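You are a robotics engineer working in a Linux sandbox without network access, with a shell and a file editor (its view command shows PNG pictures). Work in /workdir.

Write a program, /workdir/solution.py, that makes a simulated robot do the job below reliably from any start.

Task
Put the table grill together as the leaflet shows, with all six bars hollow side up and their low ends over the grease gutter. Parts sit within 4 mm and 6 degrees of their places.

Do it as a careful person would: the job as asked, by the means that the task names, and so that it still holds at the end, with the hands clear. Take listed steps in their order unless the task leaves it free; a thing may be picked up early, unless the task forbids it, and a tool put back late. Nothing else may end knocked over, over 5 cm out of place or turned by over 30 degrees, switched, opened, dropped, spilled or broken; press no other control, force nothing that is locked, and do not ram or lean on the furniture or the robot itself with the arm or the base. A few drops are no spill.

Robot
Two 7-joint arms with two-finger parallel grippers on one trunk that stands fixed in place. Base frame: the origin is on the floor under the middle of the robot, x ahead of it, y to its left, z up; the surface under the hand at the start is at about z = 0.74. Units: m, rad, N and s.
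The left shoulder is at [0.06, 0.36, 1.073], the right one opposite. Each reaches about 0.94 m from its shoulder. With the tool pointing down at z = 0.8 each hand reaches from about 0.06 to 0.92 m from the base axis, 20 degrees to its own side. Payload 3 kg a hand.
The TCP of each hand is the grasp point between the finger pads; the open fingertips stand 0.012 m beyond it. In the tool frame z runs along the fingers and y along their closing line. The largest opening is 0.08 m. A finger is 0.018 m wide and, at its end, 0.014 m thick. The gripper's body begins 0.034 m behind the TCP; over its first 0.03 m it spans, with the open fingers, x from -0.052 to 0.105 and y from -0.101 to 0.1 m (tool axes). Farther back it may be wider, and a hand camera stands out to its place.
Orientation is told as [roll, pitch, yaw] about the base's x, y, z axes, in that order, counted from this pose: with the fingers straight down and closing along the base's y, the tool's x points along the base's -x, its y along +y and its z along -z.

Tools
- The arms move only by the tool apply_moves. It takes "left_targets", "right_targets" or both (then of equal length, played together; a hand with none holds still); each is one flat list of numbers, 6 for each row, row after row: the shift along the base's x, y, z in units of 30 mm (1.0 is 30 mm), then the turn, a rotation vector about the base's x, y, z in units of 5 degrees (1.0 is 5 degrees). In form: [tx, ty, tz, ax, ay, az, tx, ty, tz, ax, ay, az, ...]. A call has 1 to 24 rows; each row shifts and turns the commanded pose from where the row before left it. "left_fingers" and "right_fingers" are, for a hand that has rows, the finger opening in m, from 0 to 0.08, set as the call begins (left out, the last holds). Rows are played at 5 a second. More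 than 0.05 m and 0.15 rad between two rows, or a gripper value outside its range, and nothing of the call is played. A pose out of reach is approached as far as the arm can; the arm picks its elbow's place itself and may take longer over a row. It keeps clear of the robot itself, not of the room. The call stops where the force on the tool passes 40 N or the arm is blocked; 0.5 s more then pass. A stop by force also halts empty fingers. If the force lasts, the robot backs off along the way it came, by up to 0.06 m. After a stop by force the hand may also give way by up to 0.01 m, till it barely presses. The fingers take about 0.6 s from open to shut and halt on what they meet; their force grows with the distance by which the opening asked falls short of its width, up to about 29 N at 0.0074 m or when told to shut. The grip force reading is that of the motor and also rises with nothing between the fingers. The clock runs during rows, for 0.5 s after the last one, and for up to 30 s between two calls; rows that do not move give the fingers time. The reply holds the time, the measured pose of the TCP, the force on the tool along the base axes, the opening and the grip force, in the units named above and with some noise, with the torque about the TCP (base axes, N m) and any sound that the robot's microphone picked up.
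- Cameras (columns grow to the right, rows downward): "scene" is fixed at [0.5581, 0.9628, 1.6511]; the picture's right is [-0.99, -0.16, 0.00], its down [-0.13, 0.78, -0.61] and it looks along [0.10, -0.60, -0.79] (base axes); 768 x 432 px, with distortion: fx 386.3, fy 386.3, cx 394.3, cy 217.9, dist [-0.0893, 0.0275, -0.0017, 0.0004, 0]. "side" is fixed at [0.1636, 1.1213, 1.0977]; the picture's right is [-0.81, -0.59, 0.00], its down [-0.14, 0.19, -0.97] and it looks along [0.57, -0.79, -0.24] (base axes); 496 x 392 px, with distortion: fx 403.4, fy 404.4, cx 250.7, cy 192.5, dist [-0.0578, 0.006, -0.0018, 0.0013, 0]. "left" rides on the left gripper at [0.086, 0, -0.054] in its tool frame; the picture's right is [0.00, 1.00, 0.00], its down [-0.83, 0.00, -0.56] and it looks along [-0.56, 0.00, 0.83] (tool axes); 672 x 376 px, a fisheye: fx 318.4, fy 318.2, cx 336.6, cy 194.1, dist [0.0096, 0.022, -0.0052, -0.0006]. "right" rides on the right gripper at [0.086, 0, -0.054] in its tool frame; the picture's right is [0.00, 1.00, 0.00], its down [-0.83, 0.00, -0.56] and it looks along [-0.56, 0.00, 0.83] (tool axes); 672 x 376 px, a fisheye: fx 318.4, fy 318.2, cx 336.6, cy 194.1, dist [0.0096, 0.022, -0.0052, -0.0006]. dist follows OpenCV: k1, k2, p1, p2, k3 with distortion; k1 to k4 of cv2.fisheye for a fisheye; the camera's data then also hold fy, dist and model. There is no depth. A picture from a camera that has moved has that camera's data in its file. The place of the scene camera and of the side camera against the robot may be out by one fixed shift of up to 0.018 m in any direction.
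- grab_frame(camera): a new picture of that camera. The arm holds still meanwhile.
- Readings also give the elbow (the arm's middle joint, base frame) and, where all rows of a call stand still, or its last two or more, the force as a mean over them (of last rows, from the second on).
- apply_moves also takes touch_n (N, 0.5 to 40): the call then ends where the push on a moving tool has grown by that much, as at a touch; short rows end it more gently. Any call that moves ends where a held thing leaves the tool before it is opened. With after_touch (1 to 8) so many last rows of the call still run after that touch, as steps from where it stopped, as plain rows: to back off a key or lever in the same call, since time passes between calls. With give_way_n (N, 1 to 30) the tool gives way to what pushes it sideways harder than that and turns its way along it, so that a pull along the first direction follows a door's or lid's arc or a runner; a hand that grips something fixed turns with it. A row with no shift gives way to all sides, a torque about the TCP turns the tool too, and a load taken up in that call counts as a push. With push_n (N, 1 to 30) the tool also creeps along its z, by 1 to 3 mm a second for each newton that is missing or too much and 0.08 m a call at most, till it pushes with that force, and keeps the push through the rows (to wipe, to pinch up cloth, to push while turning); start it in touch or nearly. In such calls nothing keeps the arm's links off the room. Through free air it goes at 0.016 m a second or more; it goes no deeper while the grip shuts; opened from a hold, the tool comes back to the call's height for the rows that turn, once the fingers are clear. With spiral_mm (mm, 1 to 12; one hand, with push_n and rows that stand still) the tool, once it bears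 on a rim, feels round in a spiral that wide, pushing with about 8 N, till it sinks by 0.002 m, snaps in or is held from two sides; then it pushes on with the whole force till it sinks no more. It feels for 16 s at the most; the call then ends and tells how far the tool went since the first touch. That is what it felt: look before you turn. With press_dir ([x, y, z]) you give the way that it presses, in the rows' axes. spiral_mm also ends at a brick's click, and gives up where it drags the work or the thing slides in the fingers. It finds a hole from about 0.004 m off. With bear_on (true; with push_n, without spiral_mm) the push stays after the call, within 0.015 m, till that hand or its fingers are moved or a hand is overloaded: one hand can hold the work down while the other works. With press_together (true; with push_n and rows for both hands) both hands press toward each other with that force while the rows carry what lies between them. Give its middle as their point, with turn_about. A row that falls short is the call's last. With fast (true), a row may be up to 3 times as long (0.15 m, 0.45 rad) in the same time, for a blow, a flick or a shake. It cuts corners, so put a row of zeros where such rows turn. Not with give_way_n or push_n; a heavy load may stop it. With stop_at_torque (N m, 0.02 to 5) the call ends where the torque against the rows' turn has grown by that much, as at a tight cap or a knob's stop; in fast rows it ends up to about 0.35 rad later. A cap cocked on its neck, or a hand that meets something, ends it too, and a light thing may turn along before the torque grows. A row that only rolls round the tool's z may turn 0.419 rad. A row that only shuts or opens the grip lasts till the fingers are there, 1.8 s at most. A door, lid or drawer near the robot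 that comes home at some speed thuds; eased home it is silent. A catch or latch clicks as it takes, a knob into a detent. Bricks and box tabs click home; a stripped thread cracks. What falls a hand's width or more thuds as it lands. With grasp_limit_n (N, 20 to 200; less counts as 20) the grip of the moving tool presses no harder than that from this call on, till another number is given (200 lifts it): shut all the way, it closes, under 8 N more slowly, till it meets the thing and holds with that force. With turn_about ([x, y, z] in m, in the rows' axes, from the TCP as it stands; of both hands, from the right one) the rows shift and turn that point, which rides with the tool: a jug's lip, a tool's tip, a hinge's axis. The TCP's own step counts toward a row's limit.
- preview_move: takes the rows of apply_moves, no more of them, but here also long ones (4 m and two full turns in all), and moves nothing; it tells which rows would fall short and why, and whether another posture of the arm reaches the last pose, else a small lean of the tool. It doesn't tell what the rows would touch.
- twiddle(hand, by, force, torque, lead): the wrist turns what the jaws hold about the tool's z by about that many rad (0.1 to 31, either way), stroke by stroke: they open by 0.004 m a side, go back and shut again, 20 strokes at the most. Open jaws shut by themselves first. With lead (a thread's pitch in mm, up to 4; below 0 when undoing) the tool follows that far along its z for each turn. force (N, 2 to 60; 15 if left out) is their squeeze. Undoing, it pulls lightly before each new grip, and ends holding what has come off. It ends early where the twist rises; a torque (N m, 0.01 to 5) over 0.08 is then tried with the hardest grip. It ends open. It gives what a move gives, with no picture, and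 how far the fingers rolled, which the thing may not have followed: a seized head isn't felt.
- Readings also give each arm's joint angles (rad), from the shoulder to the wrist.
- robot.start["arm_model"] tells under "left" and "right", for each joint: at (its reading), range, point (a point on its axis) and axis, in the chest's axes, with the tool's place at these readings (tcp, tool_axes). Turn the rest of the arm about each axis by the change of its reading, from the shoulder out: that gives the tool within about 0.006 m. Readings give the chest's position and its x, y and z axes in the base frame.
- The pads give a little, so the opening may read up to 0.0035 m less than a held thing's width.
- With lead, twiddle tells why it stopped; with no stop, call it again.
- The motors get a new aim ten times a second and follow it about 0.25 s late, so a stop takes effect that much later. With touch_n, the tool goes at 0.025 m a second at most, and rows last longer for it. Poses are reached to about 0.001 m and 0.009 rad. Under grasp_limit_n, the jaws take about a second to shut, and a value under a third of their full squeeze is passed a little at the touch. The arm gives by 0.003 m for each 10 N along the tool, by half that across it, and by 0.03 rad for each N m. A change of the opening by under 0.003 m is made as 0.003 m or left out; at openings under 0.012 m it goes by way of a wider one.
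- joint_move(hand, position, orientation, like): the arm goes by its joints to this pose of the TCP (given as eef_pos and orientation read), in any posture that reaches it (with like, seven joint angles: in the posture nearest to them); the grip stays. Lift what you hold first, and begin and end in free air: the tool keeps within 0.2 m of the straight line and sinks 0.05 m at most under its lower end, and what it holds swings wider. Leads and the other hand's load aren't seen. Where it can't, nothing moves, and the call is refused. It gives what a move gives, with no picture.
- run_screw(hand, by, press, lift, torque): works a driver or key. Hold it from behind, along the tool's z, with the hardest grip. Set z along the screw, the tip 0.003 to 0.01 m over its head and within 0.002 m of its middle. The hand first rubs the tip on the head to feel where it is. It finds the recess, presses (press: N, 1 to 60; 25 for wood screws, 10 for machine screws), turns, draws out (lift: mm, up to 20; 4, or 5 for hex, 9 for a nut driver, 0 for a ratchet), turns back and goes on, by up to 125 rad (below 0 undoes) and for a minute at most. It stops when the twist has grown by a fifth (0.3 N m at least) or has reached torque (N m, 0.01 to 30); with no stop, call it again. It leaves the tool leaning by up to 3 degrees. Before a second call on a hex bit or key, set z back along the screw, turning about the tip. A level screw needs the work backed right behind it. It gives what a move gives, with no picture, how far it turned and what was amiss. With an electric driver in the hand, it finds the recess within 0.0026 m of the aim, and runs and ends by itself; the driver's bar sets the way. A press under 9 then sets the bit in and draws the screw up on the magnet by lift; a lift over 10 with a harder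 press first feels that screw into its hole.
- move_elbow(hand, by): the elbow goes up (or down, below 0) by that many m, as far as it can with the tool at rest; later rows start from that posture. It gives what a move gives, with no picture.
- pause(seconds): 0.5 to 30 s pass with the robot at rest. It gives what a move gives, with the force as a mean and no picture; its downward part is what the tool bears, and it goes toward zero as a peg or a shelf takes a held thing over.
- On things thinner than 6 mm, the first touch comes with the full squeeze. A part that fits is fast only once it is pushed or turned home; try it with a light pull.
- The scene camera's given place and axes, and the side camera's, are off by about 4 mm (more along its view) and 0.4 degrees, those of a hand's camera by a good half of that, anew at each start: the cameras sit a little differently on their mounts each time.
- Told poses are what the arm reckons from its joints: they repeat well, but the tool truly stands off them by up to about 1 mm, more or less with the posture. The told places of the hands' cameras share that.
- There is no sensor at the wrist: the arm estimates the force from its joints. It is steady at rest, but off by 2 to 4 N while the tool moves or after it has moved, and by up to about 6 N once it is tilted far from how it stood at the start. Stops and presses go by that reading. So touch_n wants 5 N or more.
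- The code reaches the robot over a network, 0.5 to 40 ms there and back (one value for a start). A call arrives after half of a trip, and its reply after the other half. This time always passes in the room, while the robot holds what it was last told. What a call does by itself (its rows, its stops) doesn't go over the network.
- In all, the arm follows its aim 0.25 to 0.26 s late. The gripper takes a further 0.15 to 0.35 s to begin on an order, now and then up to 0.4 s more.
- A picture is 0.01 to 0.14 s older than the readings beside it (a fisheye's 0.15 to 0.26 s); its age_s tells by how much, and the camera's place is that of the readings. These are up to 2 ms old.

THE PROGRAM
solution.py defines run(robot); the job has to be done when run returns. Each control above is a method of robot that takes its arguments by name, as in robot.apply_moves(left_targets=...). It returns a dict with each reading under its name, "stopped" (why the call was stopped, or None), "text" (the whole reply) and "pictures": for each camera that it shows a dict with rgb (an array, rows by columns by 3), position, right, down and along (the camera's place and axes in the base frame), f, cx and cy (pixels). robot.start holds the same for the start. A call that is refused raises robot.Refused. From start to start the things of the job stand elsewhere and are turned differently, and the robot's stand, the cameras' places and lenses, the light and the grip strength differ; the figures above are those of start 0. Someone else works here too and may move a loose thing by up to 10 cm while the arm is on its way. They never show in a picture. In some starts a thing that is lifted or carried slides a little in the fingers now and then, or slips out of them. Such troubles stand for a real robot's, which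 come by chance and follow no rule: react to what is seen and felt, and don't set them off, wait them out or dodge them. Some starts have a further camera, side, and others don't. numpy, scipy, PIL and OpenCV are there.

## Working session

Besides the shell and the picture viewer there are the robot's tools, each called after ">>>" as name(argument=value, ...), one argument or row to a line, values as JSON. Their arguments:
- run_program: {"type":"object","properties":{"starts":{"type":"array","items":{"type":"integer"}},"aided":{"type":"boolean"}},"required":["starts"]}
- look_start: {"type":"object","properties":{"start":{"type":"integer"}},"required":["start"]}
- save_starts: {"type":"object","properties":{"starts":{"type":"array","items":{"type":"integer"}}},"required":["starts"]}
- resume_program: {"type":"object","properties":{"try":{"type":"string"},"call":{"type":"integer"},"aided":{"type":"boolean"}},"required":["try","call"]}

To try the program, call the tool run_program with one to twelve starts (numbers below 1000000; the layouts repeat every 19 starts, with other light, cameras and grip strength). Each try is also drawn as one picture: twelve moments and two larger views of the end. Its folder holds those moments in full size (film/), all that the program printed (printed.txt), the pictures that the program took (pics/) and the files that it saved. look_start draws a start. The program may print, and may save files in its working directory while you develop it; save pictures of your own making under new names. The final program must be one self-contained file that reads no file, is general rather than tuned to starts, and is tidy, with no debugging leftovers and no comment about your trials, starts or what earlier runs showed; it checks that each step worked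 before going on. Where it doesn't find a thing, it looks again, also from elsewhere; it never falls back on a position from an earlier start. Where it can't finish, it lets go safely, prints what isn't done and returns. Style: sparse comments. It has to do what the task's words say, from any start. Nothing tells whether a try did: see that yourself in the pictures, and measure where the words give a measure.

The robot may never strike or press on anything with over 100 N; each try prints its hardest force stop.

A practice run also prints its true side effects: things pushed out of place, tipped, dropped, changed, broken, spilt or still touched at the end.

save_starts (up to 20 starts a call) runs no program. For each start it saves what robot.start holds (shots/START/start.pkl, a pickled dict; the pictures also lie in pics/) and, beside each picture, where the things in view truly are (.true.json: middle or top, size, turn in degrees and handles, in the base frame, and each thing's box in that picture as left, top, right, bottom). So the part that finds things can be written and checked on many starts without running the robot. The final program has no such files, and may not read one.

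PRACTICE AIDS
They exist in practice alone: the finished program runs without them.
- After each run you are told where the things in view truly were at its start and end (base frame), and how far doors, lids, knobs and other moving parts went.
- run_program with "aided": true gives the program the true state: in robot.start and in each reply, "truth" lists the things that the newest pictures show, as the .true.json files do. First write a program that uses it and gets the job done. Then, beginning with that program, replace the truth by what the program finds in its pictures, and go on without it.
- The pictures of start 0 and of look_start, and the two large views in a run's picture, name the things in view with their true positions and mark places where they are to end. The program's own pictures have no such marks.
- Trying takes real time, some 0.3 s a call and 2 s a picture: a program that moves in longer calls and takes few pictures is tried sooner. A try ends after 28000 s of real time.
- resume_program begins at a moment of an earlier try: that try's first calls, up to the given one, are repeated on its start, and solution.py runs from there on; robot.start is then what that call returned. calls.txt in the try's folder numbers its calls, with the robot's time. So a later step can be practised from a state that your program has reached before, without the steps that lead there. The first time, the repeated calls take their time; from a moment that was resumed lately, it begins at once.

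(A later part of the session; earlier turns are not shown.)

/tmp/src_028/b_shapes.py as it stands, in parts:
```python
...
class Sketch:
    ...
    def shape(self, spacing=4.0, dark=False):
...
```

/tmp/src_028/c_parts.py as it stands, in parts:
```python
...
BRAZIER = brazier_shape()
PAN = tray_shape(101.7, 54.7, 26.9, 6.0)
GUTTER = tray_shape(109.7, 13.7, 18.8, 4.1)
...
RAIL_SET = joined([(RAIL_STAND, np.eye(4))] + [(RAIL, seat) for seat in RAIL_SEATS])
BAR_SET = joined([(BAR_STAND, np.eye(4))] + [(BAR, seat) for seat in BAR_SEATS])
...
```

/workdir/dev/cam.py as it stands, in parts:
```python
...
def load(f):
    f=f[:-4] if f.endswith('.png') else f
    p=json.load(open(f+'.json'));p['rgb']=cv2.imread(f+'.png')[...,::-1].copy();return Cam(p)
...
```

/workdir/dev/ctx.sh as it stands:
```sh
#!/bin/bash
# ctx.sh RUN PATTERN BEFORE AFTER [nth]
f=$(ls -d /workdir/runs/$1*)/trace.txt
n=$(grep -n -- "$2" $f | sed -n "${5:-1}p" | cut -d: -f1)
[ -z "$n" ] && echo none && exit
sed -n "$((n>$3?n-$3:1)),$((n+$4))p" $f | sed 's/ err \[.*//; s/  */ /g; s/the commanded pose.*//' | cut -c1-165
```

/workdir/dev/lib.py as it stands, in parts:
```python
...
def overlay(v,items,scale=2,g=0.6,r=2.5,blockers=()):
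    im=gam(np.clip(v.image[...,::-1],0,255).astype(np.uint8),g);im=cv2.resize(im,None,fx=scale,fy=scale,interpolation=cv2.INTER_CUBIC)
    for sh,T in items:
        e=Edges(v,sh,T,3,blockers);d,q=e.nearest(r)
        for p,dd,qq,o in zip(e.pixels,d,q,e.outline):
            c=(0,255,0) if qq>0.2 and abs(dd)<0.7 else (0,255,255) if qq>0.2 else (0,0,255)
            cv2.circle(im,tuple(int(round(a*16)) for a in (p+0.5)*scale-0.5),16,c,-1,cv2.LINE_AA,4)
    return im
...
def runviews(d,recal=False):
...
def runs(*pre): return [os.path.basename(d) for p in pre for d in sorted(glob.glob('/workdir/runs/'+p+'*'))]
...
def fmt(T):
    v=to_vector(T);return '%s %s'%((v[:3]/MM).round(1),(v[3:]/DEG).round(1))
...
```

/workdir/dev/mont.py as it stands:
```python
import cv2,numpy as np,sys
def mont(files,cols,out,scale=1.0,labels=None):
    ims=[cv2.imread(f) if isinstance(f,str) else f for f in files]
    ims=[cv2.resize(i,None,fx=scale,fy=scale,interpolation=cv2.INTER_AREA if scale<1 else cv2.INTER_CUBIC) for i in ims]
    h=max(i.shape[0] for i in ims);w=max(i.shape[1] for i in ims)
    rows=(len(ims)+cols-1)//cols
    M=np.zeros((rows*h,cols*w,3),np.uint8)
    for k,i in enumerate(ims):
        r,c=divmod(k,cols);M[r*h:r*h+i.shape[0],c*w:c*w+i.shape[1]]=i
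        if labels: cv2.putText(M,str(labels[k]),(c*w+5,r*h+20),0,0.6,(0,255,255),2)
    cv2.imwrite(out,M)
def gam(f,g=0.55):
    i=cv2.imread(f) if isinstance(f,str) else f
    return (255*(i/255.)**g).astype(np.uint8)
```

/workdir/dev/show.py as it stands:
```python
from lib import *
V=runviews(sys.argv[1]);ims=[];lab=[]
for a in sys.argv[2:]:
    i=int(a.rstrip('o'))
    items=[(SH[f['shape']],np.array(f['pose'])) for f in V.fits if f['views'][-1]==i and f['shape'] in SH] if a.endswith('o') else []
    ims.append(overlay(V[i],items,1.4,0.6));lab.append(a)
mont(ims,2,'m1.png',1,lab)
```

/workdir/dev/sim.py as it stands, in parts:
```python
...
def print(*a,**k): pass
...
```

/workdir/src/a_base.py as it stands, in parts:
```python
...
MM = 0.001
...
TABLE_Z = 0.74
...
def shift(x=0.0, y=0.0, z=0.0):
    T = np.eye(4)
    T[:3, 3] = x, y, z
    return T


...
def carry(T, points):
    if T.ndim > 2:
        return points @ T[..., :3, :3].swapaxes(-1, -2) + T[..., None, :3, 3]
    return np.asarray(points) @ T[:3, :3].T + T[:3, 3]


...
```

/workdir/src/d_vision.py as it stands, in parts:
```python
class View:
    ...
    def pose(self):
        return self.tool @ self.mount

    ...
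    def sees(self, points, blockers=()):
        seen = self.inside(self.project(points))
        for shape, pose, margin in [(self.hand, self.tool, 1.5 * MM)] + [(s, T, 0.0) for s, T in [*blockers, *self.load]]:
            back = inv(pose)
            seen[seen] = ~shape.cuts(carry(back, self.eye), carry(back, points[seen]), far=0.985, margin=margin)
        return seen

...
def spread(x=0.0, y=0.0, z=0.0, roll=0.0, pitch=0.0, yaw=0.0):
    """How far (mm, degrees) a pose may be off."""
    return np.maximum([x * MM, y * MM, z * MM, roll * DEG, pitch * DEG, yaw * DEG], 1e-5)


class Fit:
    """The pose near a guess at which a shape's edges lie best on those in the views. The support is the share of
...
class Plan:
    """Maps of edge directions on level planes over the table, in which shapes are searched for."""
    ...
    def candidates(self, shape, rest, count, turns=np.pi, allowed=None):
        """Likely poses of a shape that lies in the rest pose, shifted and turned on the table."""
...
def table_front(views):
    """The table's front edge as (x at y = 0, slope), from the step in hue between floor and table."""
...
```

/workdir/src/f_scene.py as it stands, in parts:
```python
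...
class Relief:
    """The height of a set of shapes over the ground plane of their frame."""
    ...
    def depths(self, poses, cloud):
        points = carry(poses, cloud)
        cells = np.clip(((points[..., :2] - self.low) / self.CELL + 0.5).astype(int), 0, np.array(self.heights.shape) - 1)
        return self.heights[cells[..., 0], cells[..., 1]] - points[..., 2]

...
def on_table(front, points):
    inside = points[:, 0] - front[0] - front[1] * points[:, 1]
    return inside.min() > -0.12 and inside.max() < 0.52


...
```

View /workdir/dev/m1.png

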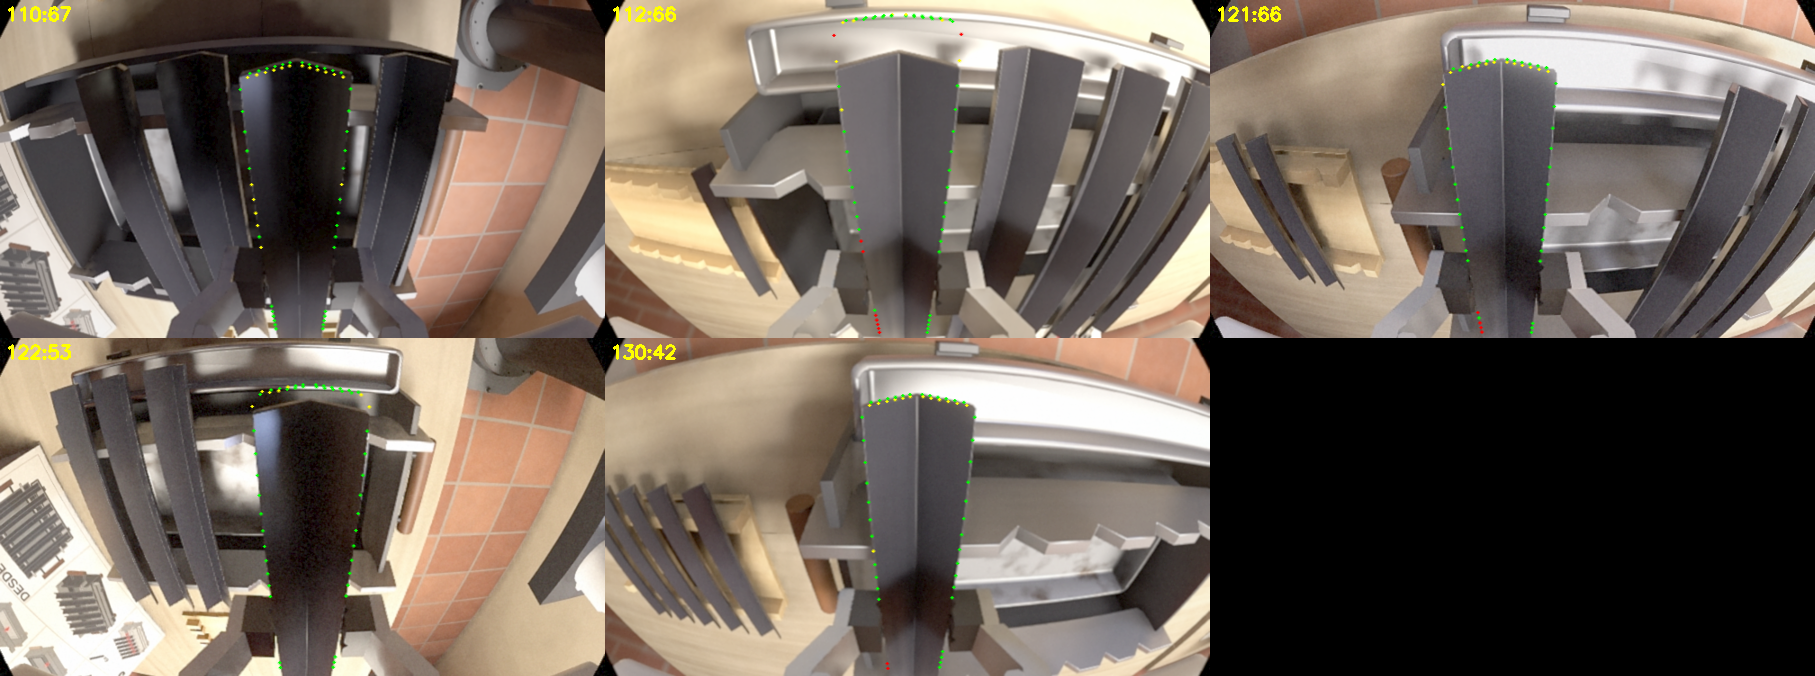

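```bash
cd /workdir && grep -v '^  ' runs/028_start118/trace.txt | sed 's/  */ /g' | cut -c1-110 | sed -n '16,24p'; dev/ctx.sh 028_start118 '!!' 10 12 | grep -v play; dev/ctx.sh 028_start118 'did not get hold' 14 2; cd dev; OMP_NUM_THREADS=1 python3 show.py 028_start118 30o 31o 32o 33o
```

```text
inspect left ['rail', 'rail'] call 96 t 320 cpu 33
pick left gutter [38.1 12.5 19.8] [-179.3 0. 15.7] berth(brazier 0 [ 0. -99.5 58. ] [ 0. 0. 180.]) call 98 t 3
!! Trouble the gutter is no longer where it was
find gutter call 100 t 327 cpu 34
arrange call 113 t 351 cpu 36
pick left gutter [-38.1 -12.5 19.8] [ 0. 170. 0.] berth(brazier 0 [ 0. -99.5 58. ] [0. 0. 0.]) call 113 t 352 
!! Trouble the gutter is no longer where it was
find gutter call 116 t 358 cpu 37
arrange call 129 t 379 cpu 39
inspect left ['rail', 'rail'] call 96 t 320 cpu 33
 fit brazier+ v [30] d [-0.1 -0.4 -0. ] [-0. 0. -0.1] sup 0.94 n 640
 fit rail v [30] d [0.7 0.2 0. ] [-0.2 -0. -0. ] sup 0.99 n 155
 fit rail v [30] d [ 0.1 -0.1 0. ] [-0.1 -0. -0.1] sup 0.95 n 161
 => error rail 0 [0.7 0.2 0. ] [-0.2 -0. -0. ]
 => error rail 1 [ 0.7 -0. 0. ] [-0.2 0. -0.1]
pick left gutter [38.1 12.5 19.8] [-179.3 0. 15.7] berth(brazier 0 [ 0. -99.5 58. ] [ 0. 0. 180.]) call 98 t 323 cpu 33
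 fit gutter+ v [31] d [-2.9 -0.7 0.2] [-0. 0. -0.4] sup 0.33 n 193
!! Trouble the gutter is no longer where it was
find gutter call 100 t 327 cpu 34
 fit gutter+ v [32, 33] d [-3.1 1.4 -0.2] [ 0. 0. -0.] sup 0.37 n 390
 fit gutter+ v [32, 33] d [-4. -3.5 0.1] [ 0. 0. -3.] sup 0.33 n 379
 fit gutter+ v [32, 33] d [-0.8 -3.6 -0.1] [ 0. 0. -3.] sup 0.28 n 371
 fit gutter+ v [32, 33] d [ 0.9 -1.5 -0.2] [-0. -0. 0.] sup 0.38 n 390
 fit gutter+ v [32, 33] d [-6.7 1.5 -0.2] [ 0. -0. 0.1] sup 0.37 n 394
 fit gutter+ v [34, 35, 36, 37] d [-0.4 0.7 0.1] [ 0. -0. -1.3] sup 0.68 n 473
 fit gutter+ v [34, 35, 36, 37] d [-2.2 -1.8 -0.2] [0. 0. 0.] sup 0.72 n 222
 fit gutter+ v [34, 35, 36, 37] d [-1. -0.9 -0. ] [-0. -0. 0.2] sup 0.68 n 206
 fit gutter+ v [34, 35, 36, 37] d [ 2.2 1.7 -0.2] [-0. -0. -0.1] sup 0.63 n 265
 fit gutter+ v [34, 35, 36, 37] d [-1.5 1.7 -0.2] [-0. -0. -0.] sup 0.60 n 296
pick left bar [24. -0. 19.5] [180. -0. 0.] berth(brazier 0 [-90. -12. 98.4] [ 3. 3. -90.]) call 202 t 523 cpu 52
 text 203 left hand out of reach, approached as far as the arm can: row 14 (row 14: joint 1 at its end (1 is at the shoulder); short by 0.008 m and 0.052 rad)
 play 203 left ok None miss [ 7.2 52.7 -5.4] [-6.1 0. 22.9] F [-0.8 -0.8 0.7] w 26.8
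 fit bar stand+ v [70] d [ 1.3 2.6 -0.5] [ 0. -0. -0.6] sup 0.94 n 439
 text 205 left hand out of reach, approached as far as the arm can: row 6 (row 6: joint 1 at its end (1 is at the shoulder); short by 0.004 m and 0.017 rad)
 play 205 left ok None miss [-1.4 2.4 -2. ] [0.2 0.4 0.8] F [-1. 0.4 0. ] w 26.8
 play 206 left ok 7.0 miss [-0.7 2.6 -2.2] [0.2 0.5 0.3] F [ 0.4 -0.8 0.7] w 26.8
 fit bar stand+ v [71] d [-1.9 -1.5 0.5] [ 0. -0. 0.4] sup 0.95 n 291
 fit bar v [70, 71] d [-0. -0.1 -0.5] [-0.3 -0. -0. ] sup 0.98 n 184
 play 208 left ok None miss [-0.4 2.4 -1.8] [0. 0.2 0.6] F [-0.1 -0.8 1.3] w 26.8
 text 209 left hand out of reach, approached as far as the arm can: row 1 (row 1: joint 1, 2 at its end (1 is at the shoulder); short by 0.009 m and 0.0 rad)
 play 209 left ok 7.0 miss [ -0.4 2.4 -18.6] [0. 0.2 0.6] F [ 0. -0.9 1.3] w 26.8
 play 210 left ok None miss [0. 0. 0.] [-0. 0. 0.] F [ 0. -0.8 1.4] w 0.0
 play 211 left ok None miss [0. 0. 0.] [-0. 0. 0.] F [-0.1 -0.8 1.2] w 27.0
!! Trouble the fingers did not get hold of the bar
pick left bar [-0. 0. 19.5] [ 0. 180. 0.] berth(brazier 1 [-54. -12. 98.4] [ 3. -3. 90.]) call 211 t 539 cpu 52
 text 212 left hand out of reach, approached as far as the arm can: row 9 (row 9: joint 1 at its end (1 is at the shoulder); short by 0.002 m and 0.087 rad)
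```

View /workdir/dev/m1.png

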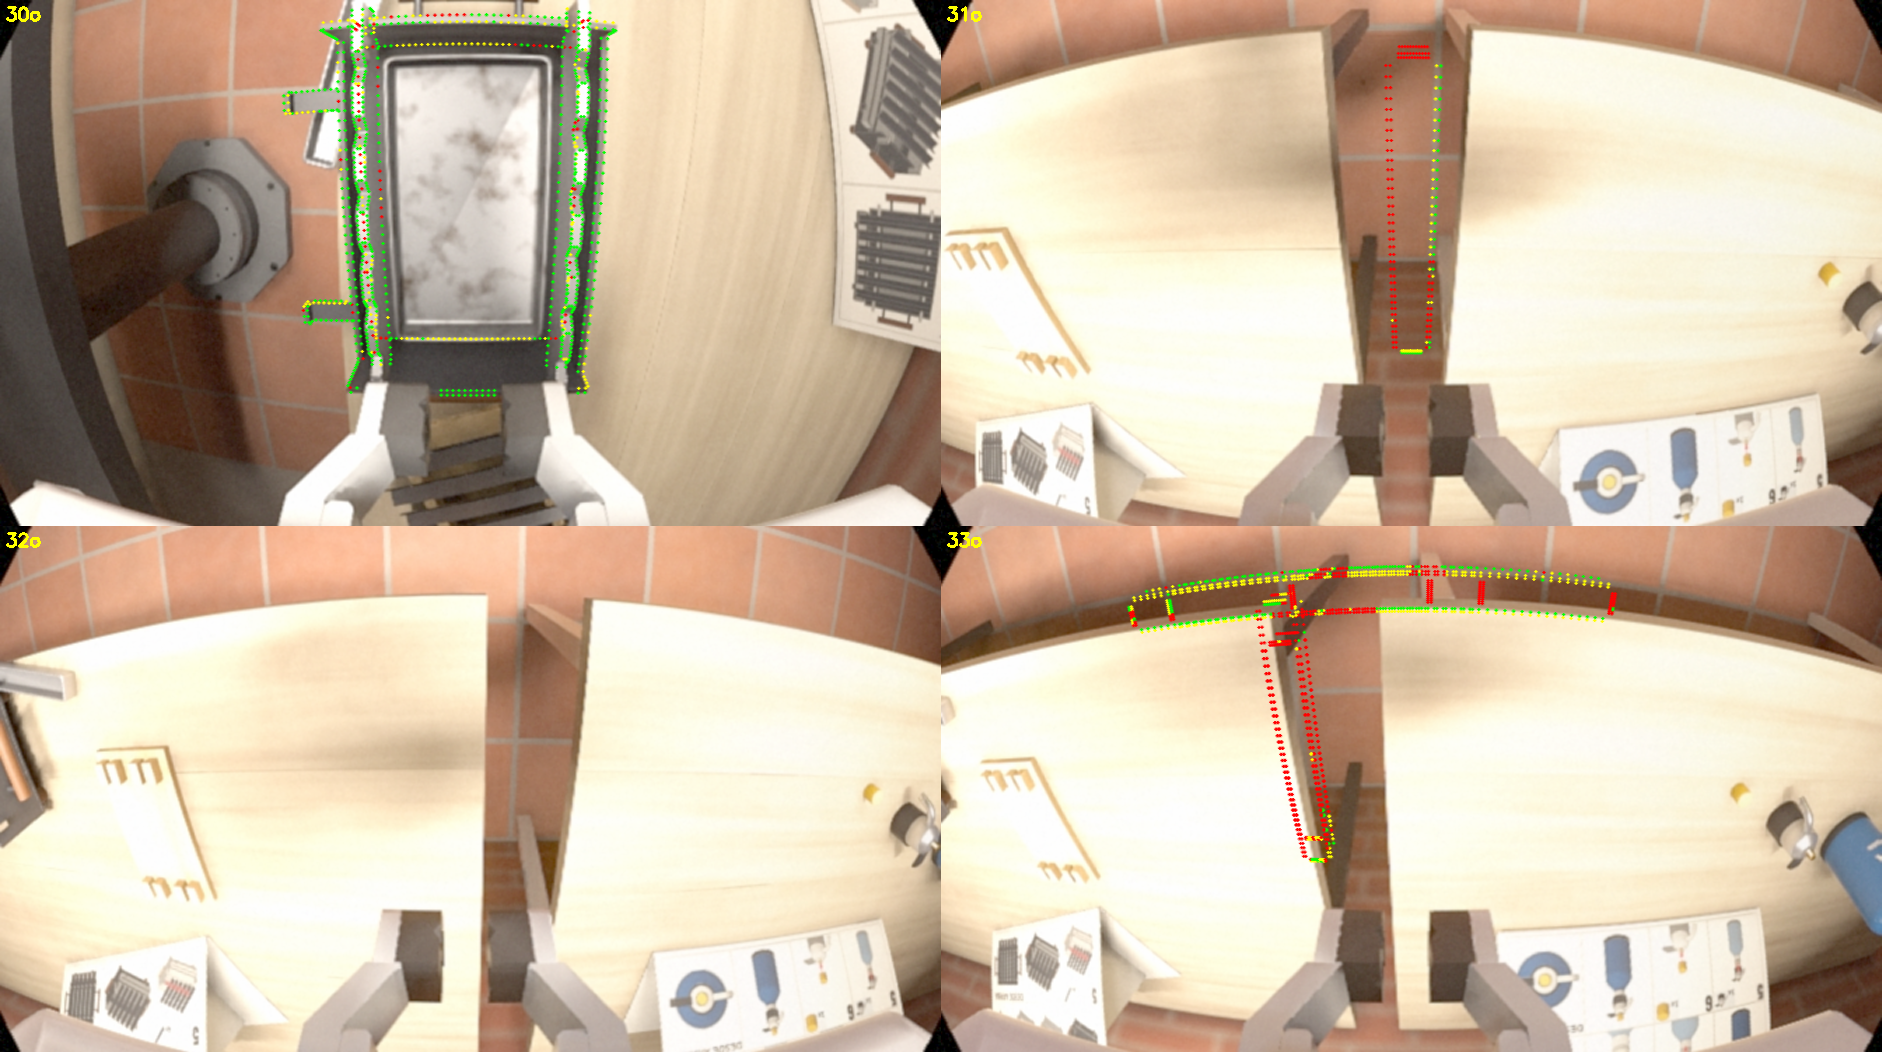

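```bash
cd /workdir && grep -m26 ' fit ' runs/028_start118/trace.txt | tail -11 | sed 's/ err \[.*//; s/  */ /g' | cut -c1-110; cd dev; cat > t30.py <<'P'
from lib import *
V=runviews(sys.argv[1]);F=[f for f in V.fits if f['shape']=='gutter' and len(f['views'])==4][:5]
for f in F: print(fmt(np.array(f['pose'])),round(f['support'],2))
b=max(F,key=lambda f:f['support'])
mont([overlay(V[i],[(GUTTER,np.array(b['pose']))],1.4,1.0) for i in b['views']],2,'m1.png',1,list(map(str,b['views'])))
P
OMP_NUM_THREADS=1 python3 t30.py 028_start118
```

```text
 fit brazier v [6, 7, 8, 9] d [-0.1 2.9 0.5] [-0. -0. 0.5] sup 0.73 n 1216
 fit brazier v [6, 7, 8, 9] d [1.9 4.5 0.5] [-0. 0. 0.1] sup 0.35 n 1243
 fit brazier v [6, 7, 8, 9] d [ 4.4 -5.9 -0.1] [ 0. -0. 1.6] sup 0.23 n 916
 fit brazier v [6, 7, 8, 9] d [-2.6 4.5 -0.8] [-0. -0. 1.4] sup 0.25 n 986
 fit brazier v [6, 7, 8, 9] d [ 0.7 8.2 -0.4] [ 0. -0. -2.2] sup 0.27 n 996
 fit barset v [6, 7, 8, 9] d [-1.2 -1.1 1.5] [0. 0. 1.7] sup 0.88 n 1505
 fit barset v [6, 7, 8, 9] d [ -0.7 -20.6 1.5] [-0. -0. 1.7] sup 0.88 n 1505
 fit barset v [6, 7, 8, 9] d [-2.9 5.6 1.7] [-0. -0. 1.6] sup 0.46 n 1483
 fit barset v [6, 7, 8, 9] d [-2.7 0.4 1.4] [-0. -0. 1.7] sup 0.76 n 1496
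 fit barset v [6, 7, 8, 9] d [-1.2 -0.1 1.6] [ 0. -0. 1.7] sup 0.76 n 1484
 fit railset v [6, 7, 8, 9] d [ 0.5 -2.8 0.3] [-0. 0. -0.6] sup 0.82 n 1211
[634.4 341.  740.6] [ 0.  -0.  87.2] 0.66
[687.9 907.4 740. ] [  -0.     0.  -179.9] 0.7
[800.  728.2 740. ] [  0.   -0.  149.2] 0.37
[768.6 907.6 739.8] [ 0.  0. -0.] 0.64
[736.4 907.5 739.9] [  0.  -0. 180.] 0.65
```

View /workdir/dev/m1.png

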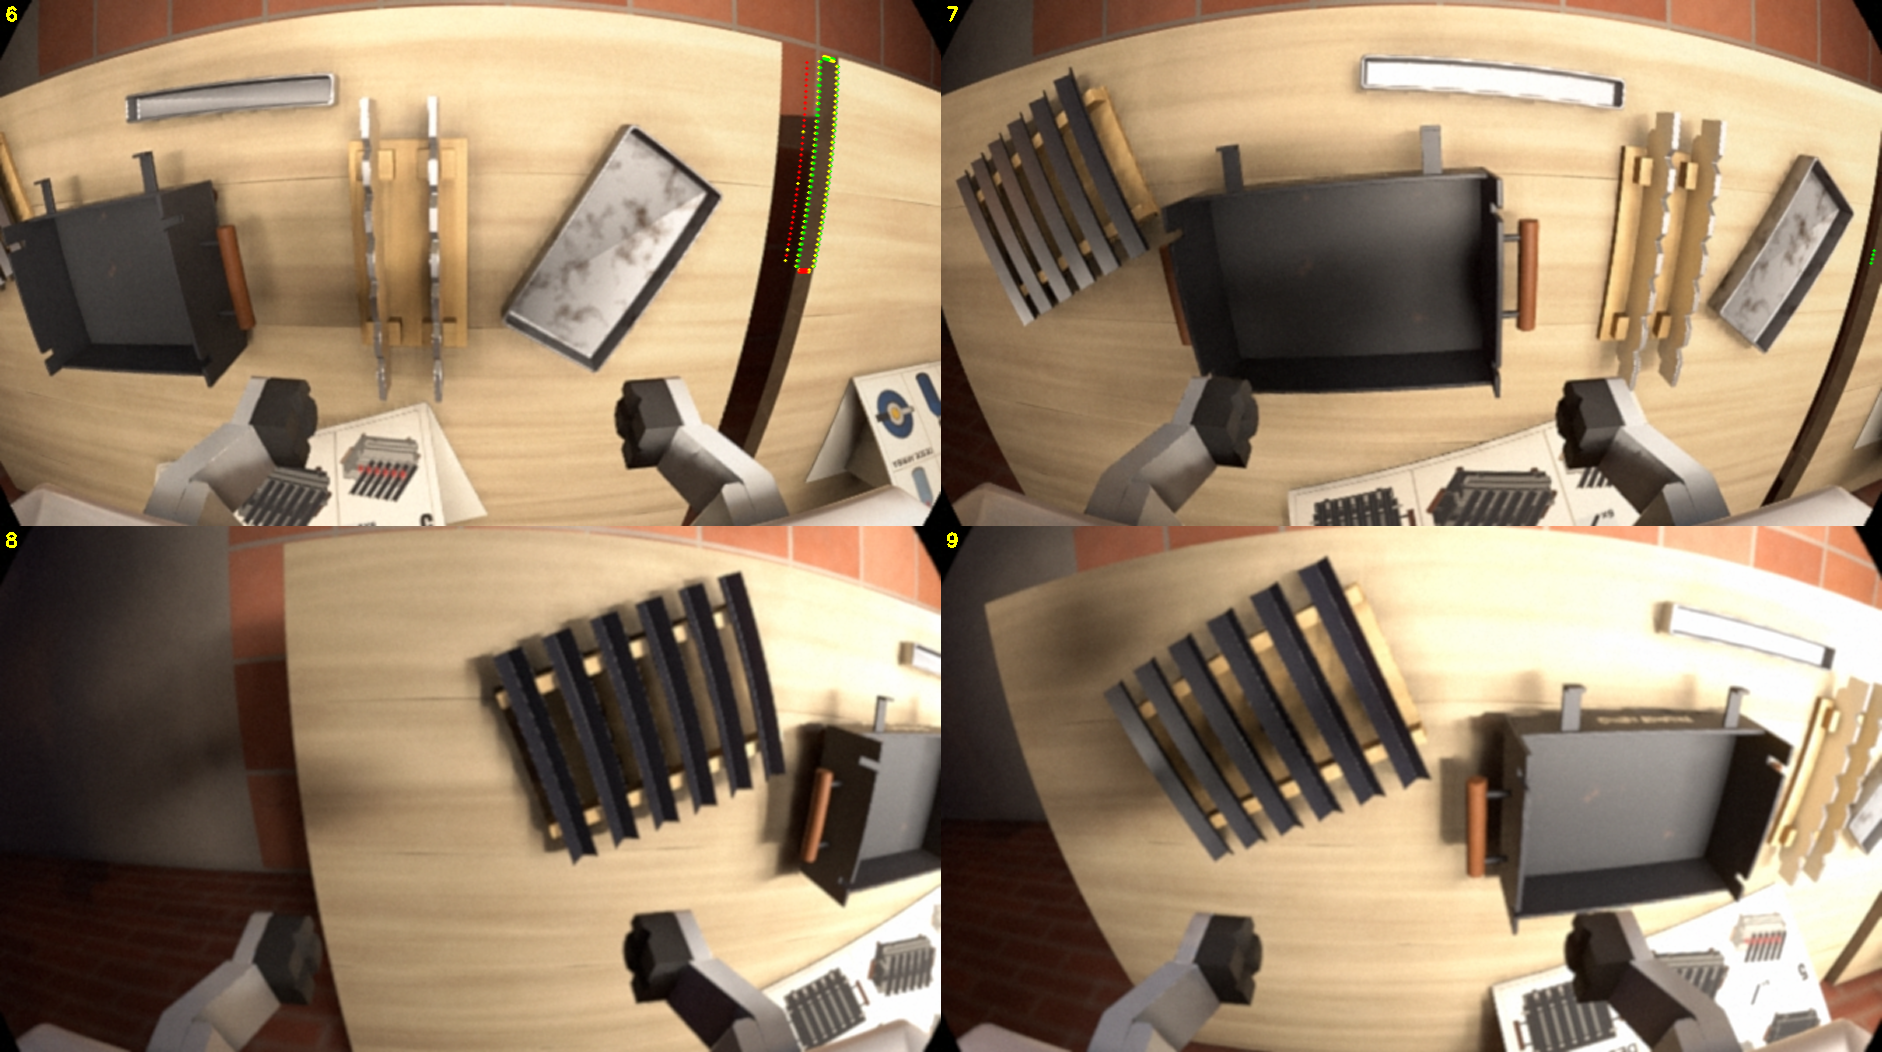

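```bash
cd /workdir && sed -n '200,204p' runs/028_start118/calls.txt | cut -c1-200; python3 - <<'P'
import pickle,numpy as np
np.set_printoptions(precision=3,suppress=True)
s=pickle.load(open('shots/0/start.pkl','rb'))
m=s['arm_model']['left']
for k,v in m.items(): print(k,np.array(v).round(3).tolist())
print([k for k in s if k not in('pictures','arm_model')])
P
grep -c 'out of reach' runs/02[0-8]*/trace.txt | grep -v ':0'; grep -h 'out of reach' runs/02[0-8]*/trace.txt | sed 's/.*(row [0-9]*: //; s/; short.*//' | sort | uniq -c
```

```text
200 416.4 s apply_moves
201 419.4 s apply_moves
202 419.4 s grab_frame
203 423.6 s apply_moves
204 423.6 s grab_frame
at [0.027, -0.099, 0.012, 2.349, 0.001, 0.891, 0.038]
range [[-2.862, 2.862], [-1.728, 1.728], [-2.862, 2.862], [0.105, 3.037], [-2.862, 2.862], [-0.576, 3.124], [-3.648, 2.077]]
point [[0.06, 0.36, 0.0], [0.06, 0.36, 0.0], [0.029, 0.361, 0.314], [0.111, 0.358, 0.323], [0.461, 0.344, 0.146], [0.461, 0.344, 0.146], [0.549, 0.341, 0.039]]
axis [[0.0, 0.0, -1.0], [0.027, 1.0, 0.0], [0.098, -0.003, -0.995], [0.039, 0.999, 0.001], [-0.778, 0.029, 0.628], [0.038, 0.999, 0.0], [-0.001, -0.0, 1.0]]
runs/028_start118/trace.txt:9
      7 joint 1 at its end (1 is at the shoulder)
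      2 joint 1, 2 at its end (1 is at the shoulder)Traceback (most recent call last):
  File "<stdin>", line 5, in <module>
numpy._core._exceptions._UFuncOutputCastingError: Cannot cast ufunc 'multiply' output from dtype('float64') to dtype('bool') with casting rule 'same_kind'
```

```bash
cd /workdir/dev && cat > t31.py <<'P'
from lib import *
# survey: merit of the true and the best false candidate, single best view
def bestview(views,shape,pose):
    pts=carry(pose,shape.points[::5])
    return max(views,key=lambda v:v.sees(pts).mean()-np.linalg.norm(v.eye-pose[:3,3]))
for d in runs(*sys.argv[1:]):
    V=runviews(d);views=[V[i] for i in range(2,6)];front=table_front(views+[V[0],V[1]]);plan=Plan(views);found=[];out=[]
    TT=[t for i in range(6) for t in V.log[i].get('truth',[])]
    for shape,key in((BRAZIER,'brazier'),(BAR_SET,'notched block'),(RAIL_SET,'slotted'),(PAN,'pan'),(GUTTER,'gutter')):
        taken=Relief(found,TABLE_Z) if found else None
        def allowed(pose): return on_table(front,carry(pose,shape.points)) and not (taken and np.mean(taken.depths(pose,shape.points)>0.01)>0.15)
        F=[Fit(shape,g,[bestview(views,shape,g)],spread(4,4,0.7,0,0,1.5),found) for g in plan.candidates(shape,shift(z=TABLE_Z),5,2*np.pi,allowed)]
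        c=np.array([t[1] for t in TT if key in t[0]][-1]);mid=[0,-0.018,0] if key=='brazier' else [0,0,0]
        E=[np.linalg.norm((carry(f.pose,mid)-c)[:2])/MM for f in F]
        g=[(f.merit,e,f.support) for f,e in zip(F,E) if e<7];b=[(f.merit,e) for f,e in zip(F,E) if e>=7]
        g=max(g,default=(0,0,0));b=max(b,default=(0,0))
        out.append('%.2f/%.2f e%.0f|%.2f%s'%(g[0],g[2],g[1],b[0],'!!' if b[0]>g[0]-0.1 else ''))
        found.append((shape,max(F,key=lambda f:f.merit).pose))
    print(d[-3:],'  '.join(out),flush=True)
P
OMP_NUM_THREADS=1 timeout 570 python3 t31.py 023 > /tmp/a.txt & OMP_NUM_THREADS=1 timeout 570 python3 t31.py 028 027; wait; cat /tmp/a.txt
```

```text
118 1.58/0.76 e2|1.11  1.95/0.96 e1|1.67  0.00/0.00 e0|0.51!!  1.53/0.78 e2|1.11  1.71/0.78 e0|1.41
119 1.55/0.77 e1|0.99  1.99/0.99 e1|1.76  1.78/0.91 e2|0.58  1.90/0.91 e2|0.98  1.71/0.89 e1|1.34
120 1.65/0.84 e2|1.36  1.96/0.97 e3|1.67  1.84/0.92 e1|0.72  1.71/0.86 e1|0.93  1.75/0.78 e1|1.19
121 0.00/0.00 e0|0.87!!  1.97/0.98 e2|1.79  1.80/0.91 e4|0.61  1.88/0.89 e4|0.77  1.59/0.83 e2|0.95
122 1.75/0.87 e0|1.04  1.99/0.99 e1|1.70  1.60/0.84 e2|0.77  1.75/0.78 e1|1.67!!  1.58/0.67 e2|1.00
123 1.71/0.84 e1|0.75  1.96/0.96 e2|1.64  1.74/0.90 e2|1.19  1.52/0.79 e2|1.07  1.87/0.88 e2|1.34
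124 1.74/0.86 e2|0.75  1.98/0.99 e2|1.63  1.61/0.84 e2|0.55  1.45/0.73 e1|0.85  1.38/0.64 e2|1.15
125 1.66/0.85 e2|0.89  1.97/0.98 e2|1.69  1.82/0.93 e2|0.96  1.77/0.84 e2|0.83  1.78/0.80 e1|0.85
128 1.86/0.93 e1|0.90  1.98/0.99 e0|1.74  1.88/0.95 e1|1.11  1.61/0.85 e0|0.91  1.87/0.88 e0|1.22
129 1.81/0.89 e3|0.76  1.95/0.98 e3|1.67  1.88/0.94 e2|1.03  1.67/0.83 e1|1.02  1.32/0.67 e1|1.11
130 1.80/0.89 e1|0.80  1.98/0.98 e1|1.73  1.76/0.89 e1|0.91  1.53/0.77 e1|0.71  1.85/0.86 e2|1.09
131 1.61/0.81 e3|0.86  1.96/0.96 e3|1.66  1.71/0.87 e1|0.94  1.62/0.86 e3|0.77  1.17/0.55 e3|1.03
126 1.78/0.86 e2|0.86  1.99/0.99 e3|1.65  1.62/0.81 e2|0.54  1.42/0.78 e3|1.04  1.61/0.69 e3|1.23
127 1.61/0.78 e2|0.98  1.97/0.97 e2|1.64  1.82/0.91 e1|1.09  1.71/0.86 e1|0.99  1.76/0.86 e2|0.89
107 1.81/0.89 e3|0.83  2.00/1.00 e3|1.67  1.69/0.82 e3|1.09  1.86/0.93 e3|0.85  1.38/0.61 e2|1.23
108 1.69/0.83 e1|0.98  1.96/0.96 e1|1.64  1.71/0.83 e0|0.43  1.50/0.79 e0|0.96  1.48/0.73 e3|0.87
109 1.85/0.92 e1|0.66  1.97/0.98 e3|1.65  1.85/0.94 e1|1.06  1.75/0.87 e1|0.86  1.77/0.80 e0|1.03
110 1.78/0.87 e2|0.84  1.99/0.99 e1|1.68  1.89/0.94 e2|1.05  1.60/0.80 e1|0.84  1.74/0.77 e1|1.07
111 1.83/0.89 e0|0.92  1.99/0.99 e1|1.72  1.76/0.88 e1|0.94  1.54/0.76 e1|0.70  1.83/0.84 e1|1.30
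112 1.66/0.84 e3|0.67  1.97/0.98 e3|1.69  1.70/0.88 e1|0.98  1.56/0.83 e4|1.42  1.45/0.76 e2|1.02
113 1.74/0.89 e1|1.15  1.98/0.99 e1|1.69  1.76/0.88 e1|0.99  1.81/0.92 e2|1.07  1.98/0.99 e1|1.25
114 1.82/0.90 e2|1.05  1.98/0.99 e3|1.69  1.67/0.87 e3|0.52  1.40/0.78 e2|0.75  1.86/0.89 e4|1.21
115 1.84/0.92 e1|1.14  1.94/0.94 e0|1.73  1.71/0.85 e0|0.62  1.57/0.80 e0|0.95  1.57/0.70 e3|1.13
116 1.90/0.95 e0|0.89  1.99/1.00 e2|1.67  1.76/0.87 e1|0.86  1.66/0.80 e1|1.12  1.89/0.91 e1|1.21
117 1.69/0.85 e1|0.69  1.99/1.00 e1|1.83  1.90/0.95 e1|0.45  1.59/0.80 e2|0.78  1.83/0.84 e1|1.17
```

```bash
cd /workdir/dev && cat > t32.py <<'P'
from lib import *
ims=[]
for d,shape,key in(('028_start118',RAIL_SET,'slotted'),('028_start121',BRAZIER,'brazier')):
    V=runviews(d);views=[V[i] for i in range(2,6)];front=table_front(views+[V[0],V[1]]);plan=Plan(views)
    t=[t for i in range(6) for t in V.log[i].get('truth',[]) if key in t[0]][-1];print(d,front,t)
    for g in plan.candidates(shape,shift(z=TABLE_Z),6,2*np.pi): print(fmt(g))
    ims+=[overlay(V[i],[],0.9,1) for i in (2,3)]
mont(ims,2,'m1.png',1,list('abcd'))
P
OMP_NUM_THREADS=1 python3 t32.py
```

```text
028_start118 (np.float64(0.5680000000000002), np.float64(0.0)) ['slotted block', [0.778, 0.508, 0.752], -91.0, 0, [0.74, 0.764]]
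[706. 843. 740.] [  -0.   -0. -180.]
[553. 693. 740.] [ 0.  0. 90.]
[553. 669. 740.] [ 0.  0. 90.]
[553. 633. 740.] [ 0.  0. 90.]
[553. 597. 740.] [  0.   0. -90.]
[553. 579. 740.] [ 0.  0. 90.]
028_start121 (np.float64(0.6180000000000002), np.float64(0.009999999999999981)) ['table brazier', [0.899, 0.104, 0.789], -93.0, 0, [0.74, 0.838]]
[874. 102. 740.] [ 0.  0. 87.]
[ 739. -204.  740.] [ -0.  -0. -99.]
[ 697. -333.  740.] [ 0.  0. 90.]
[ 697. -207.  740.] [ 0.  0. 90.]
[ 730. -384.  740.] [  0.   0. 177.]
[916.  99. 740.] [ -0.  -0. -93.]
```

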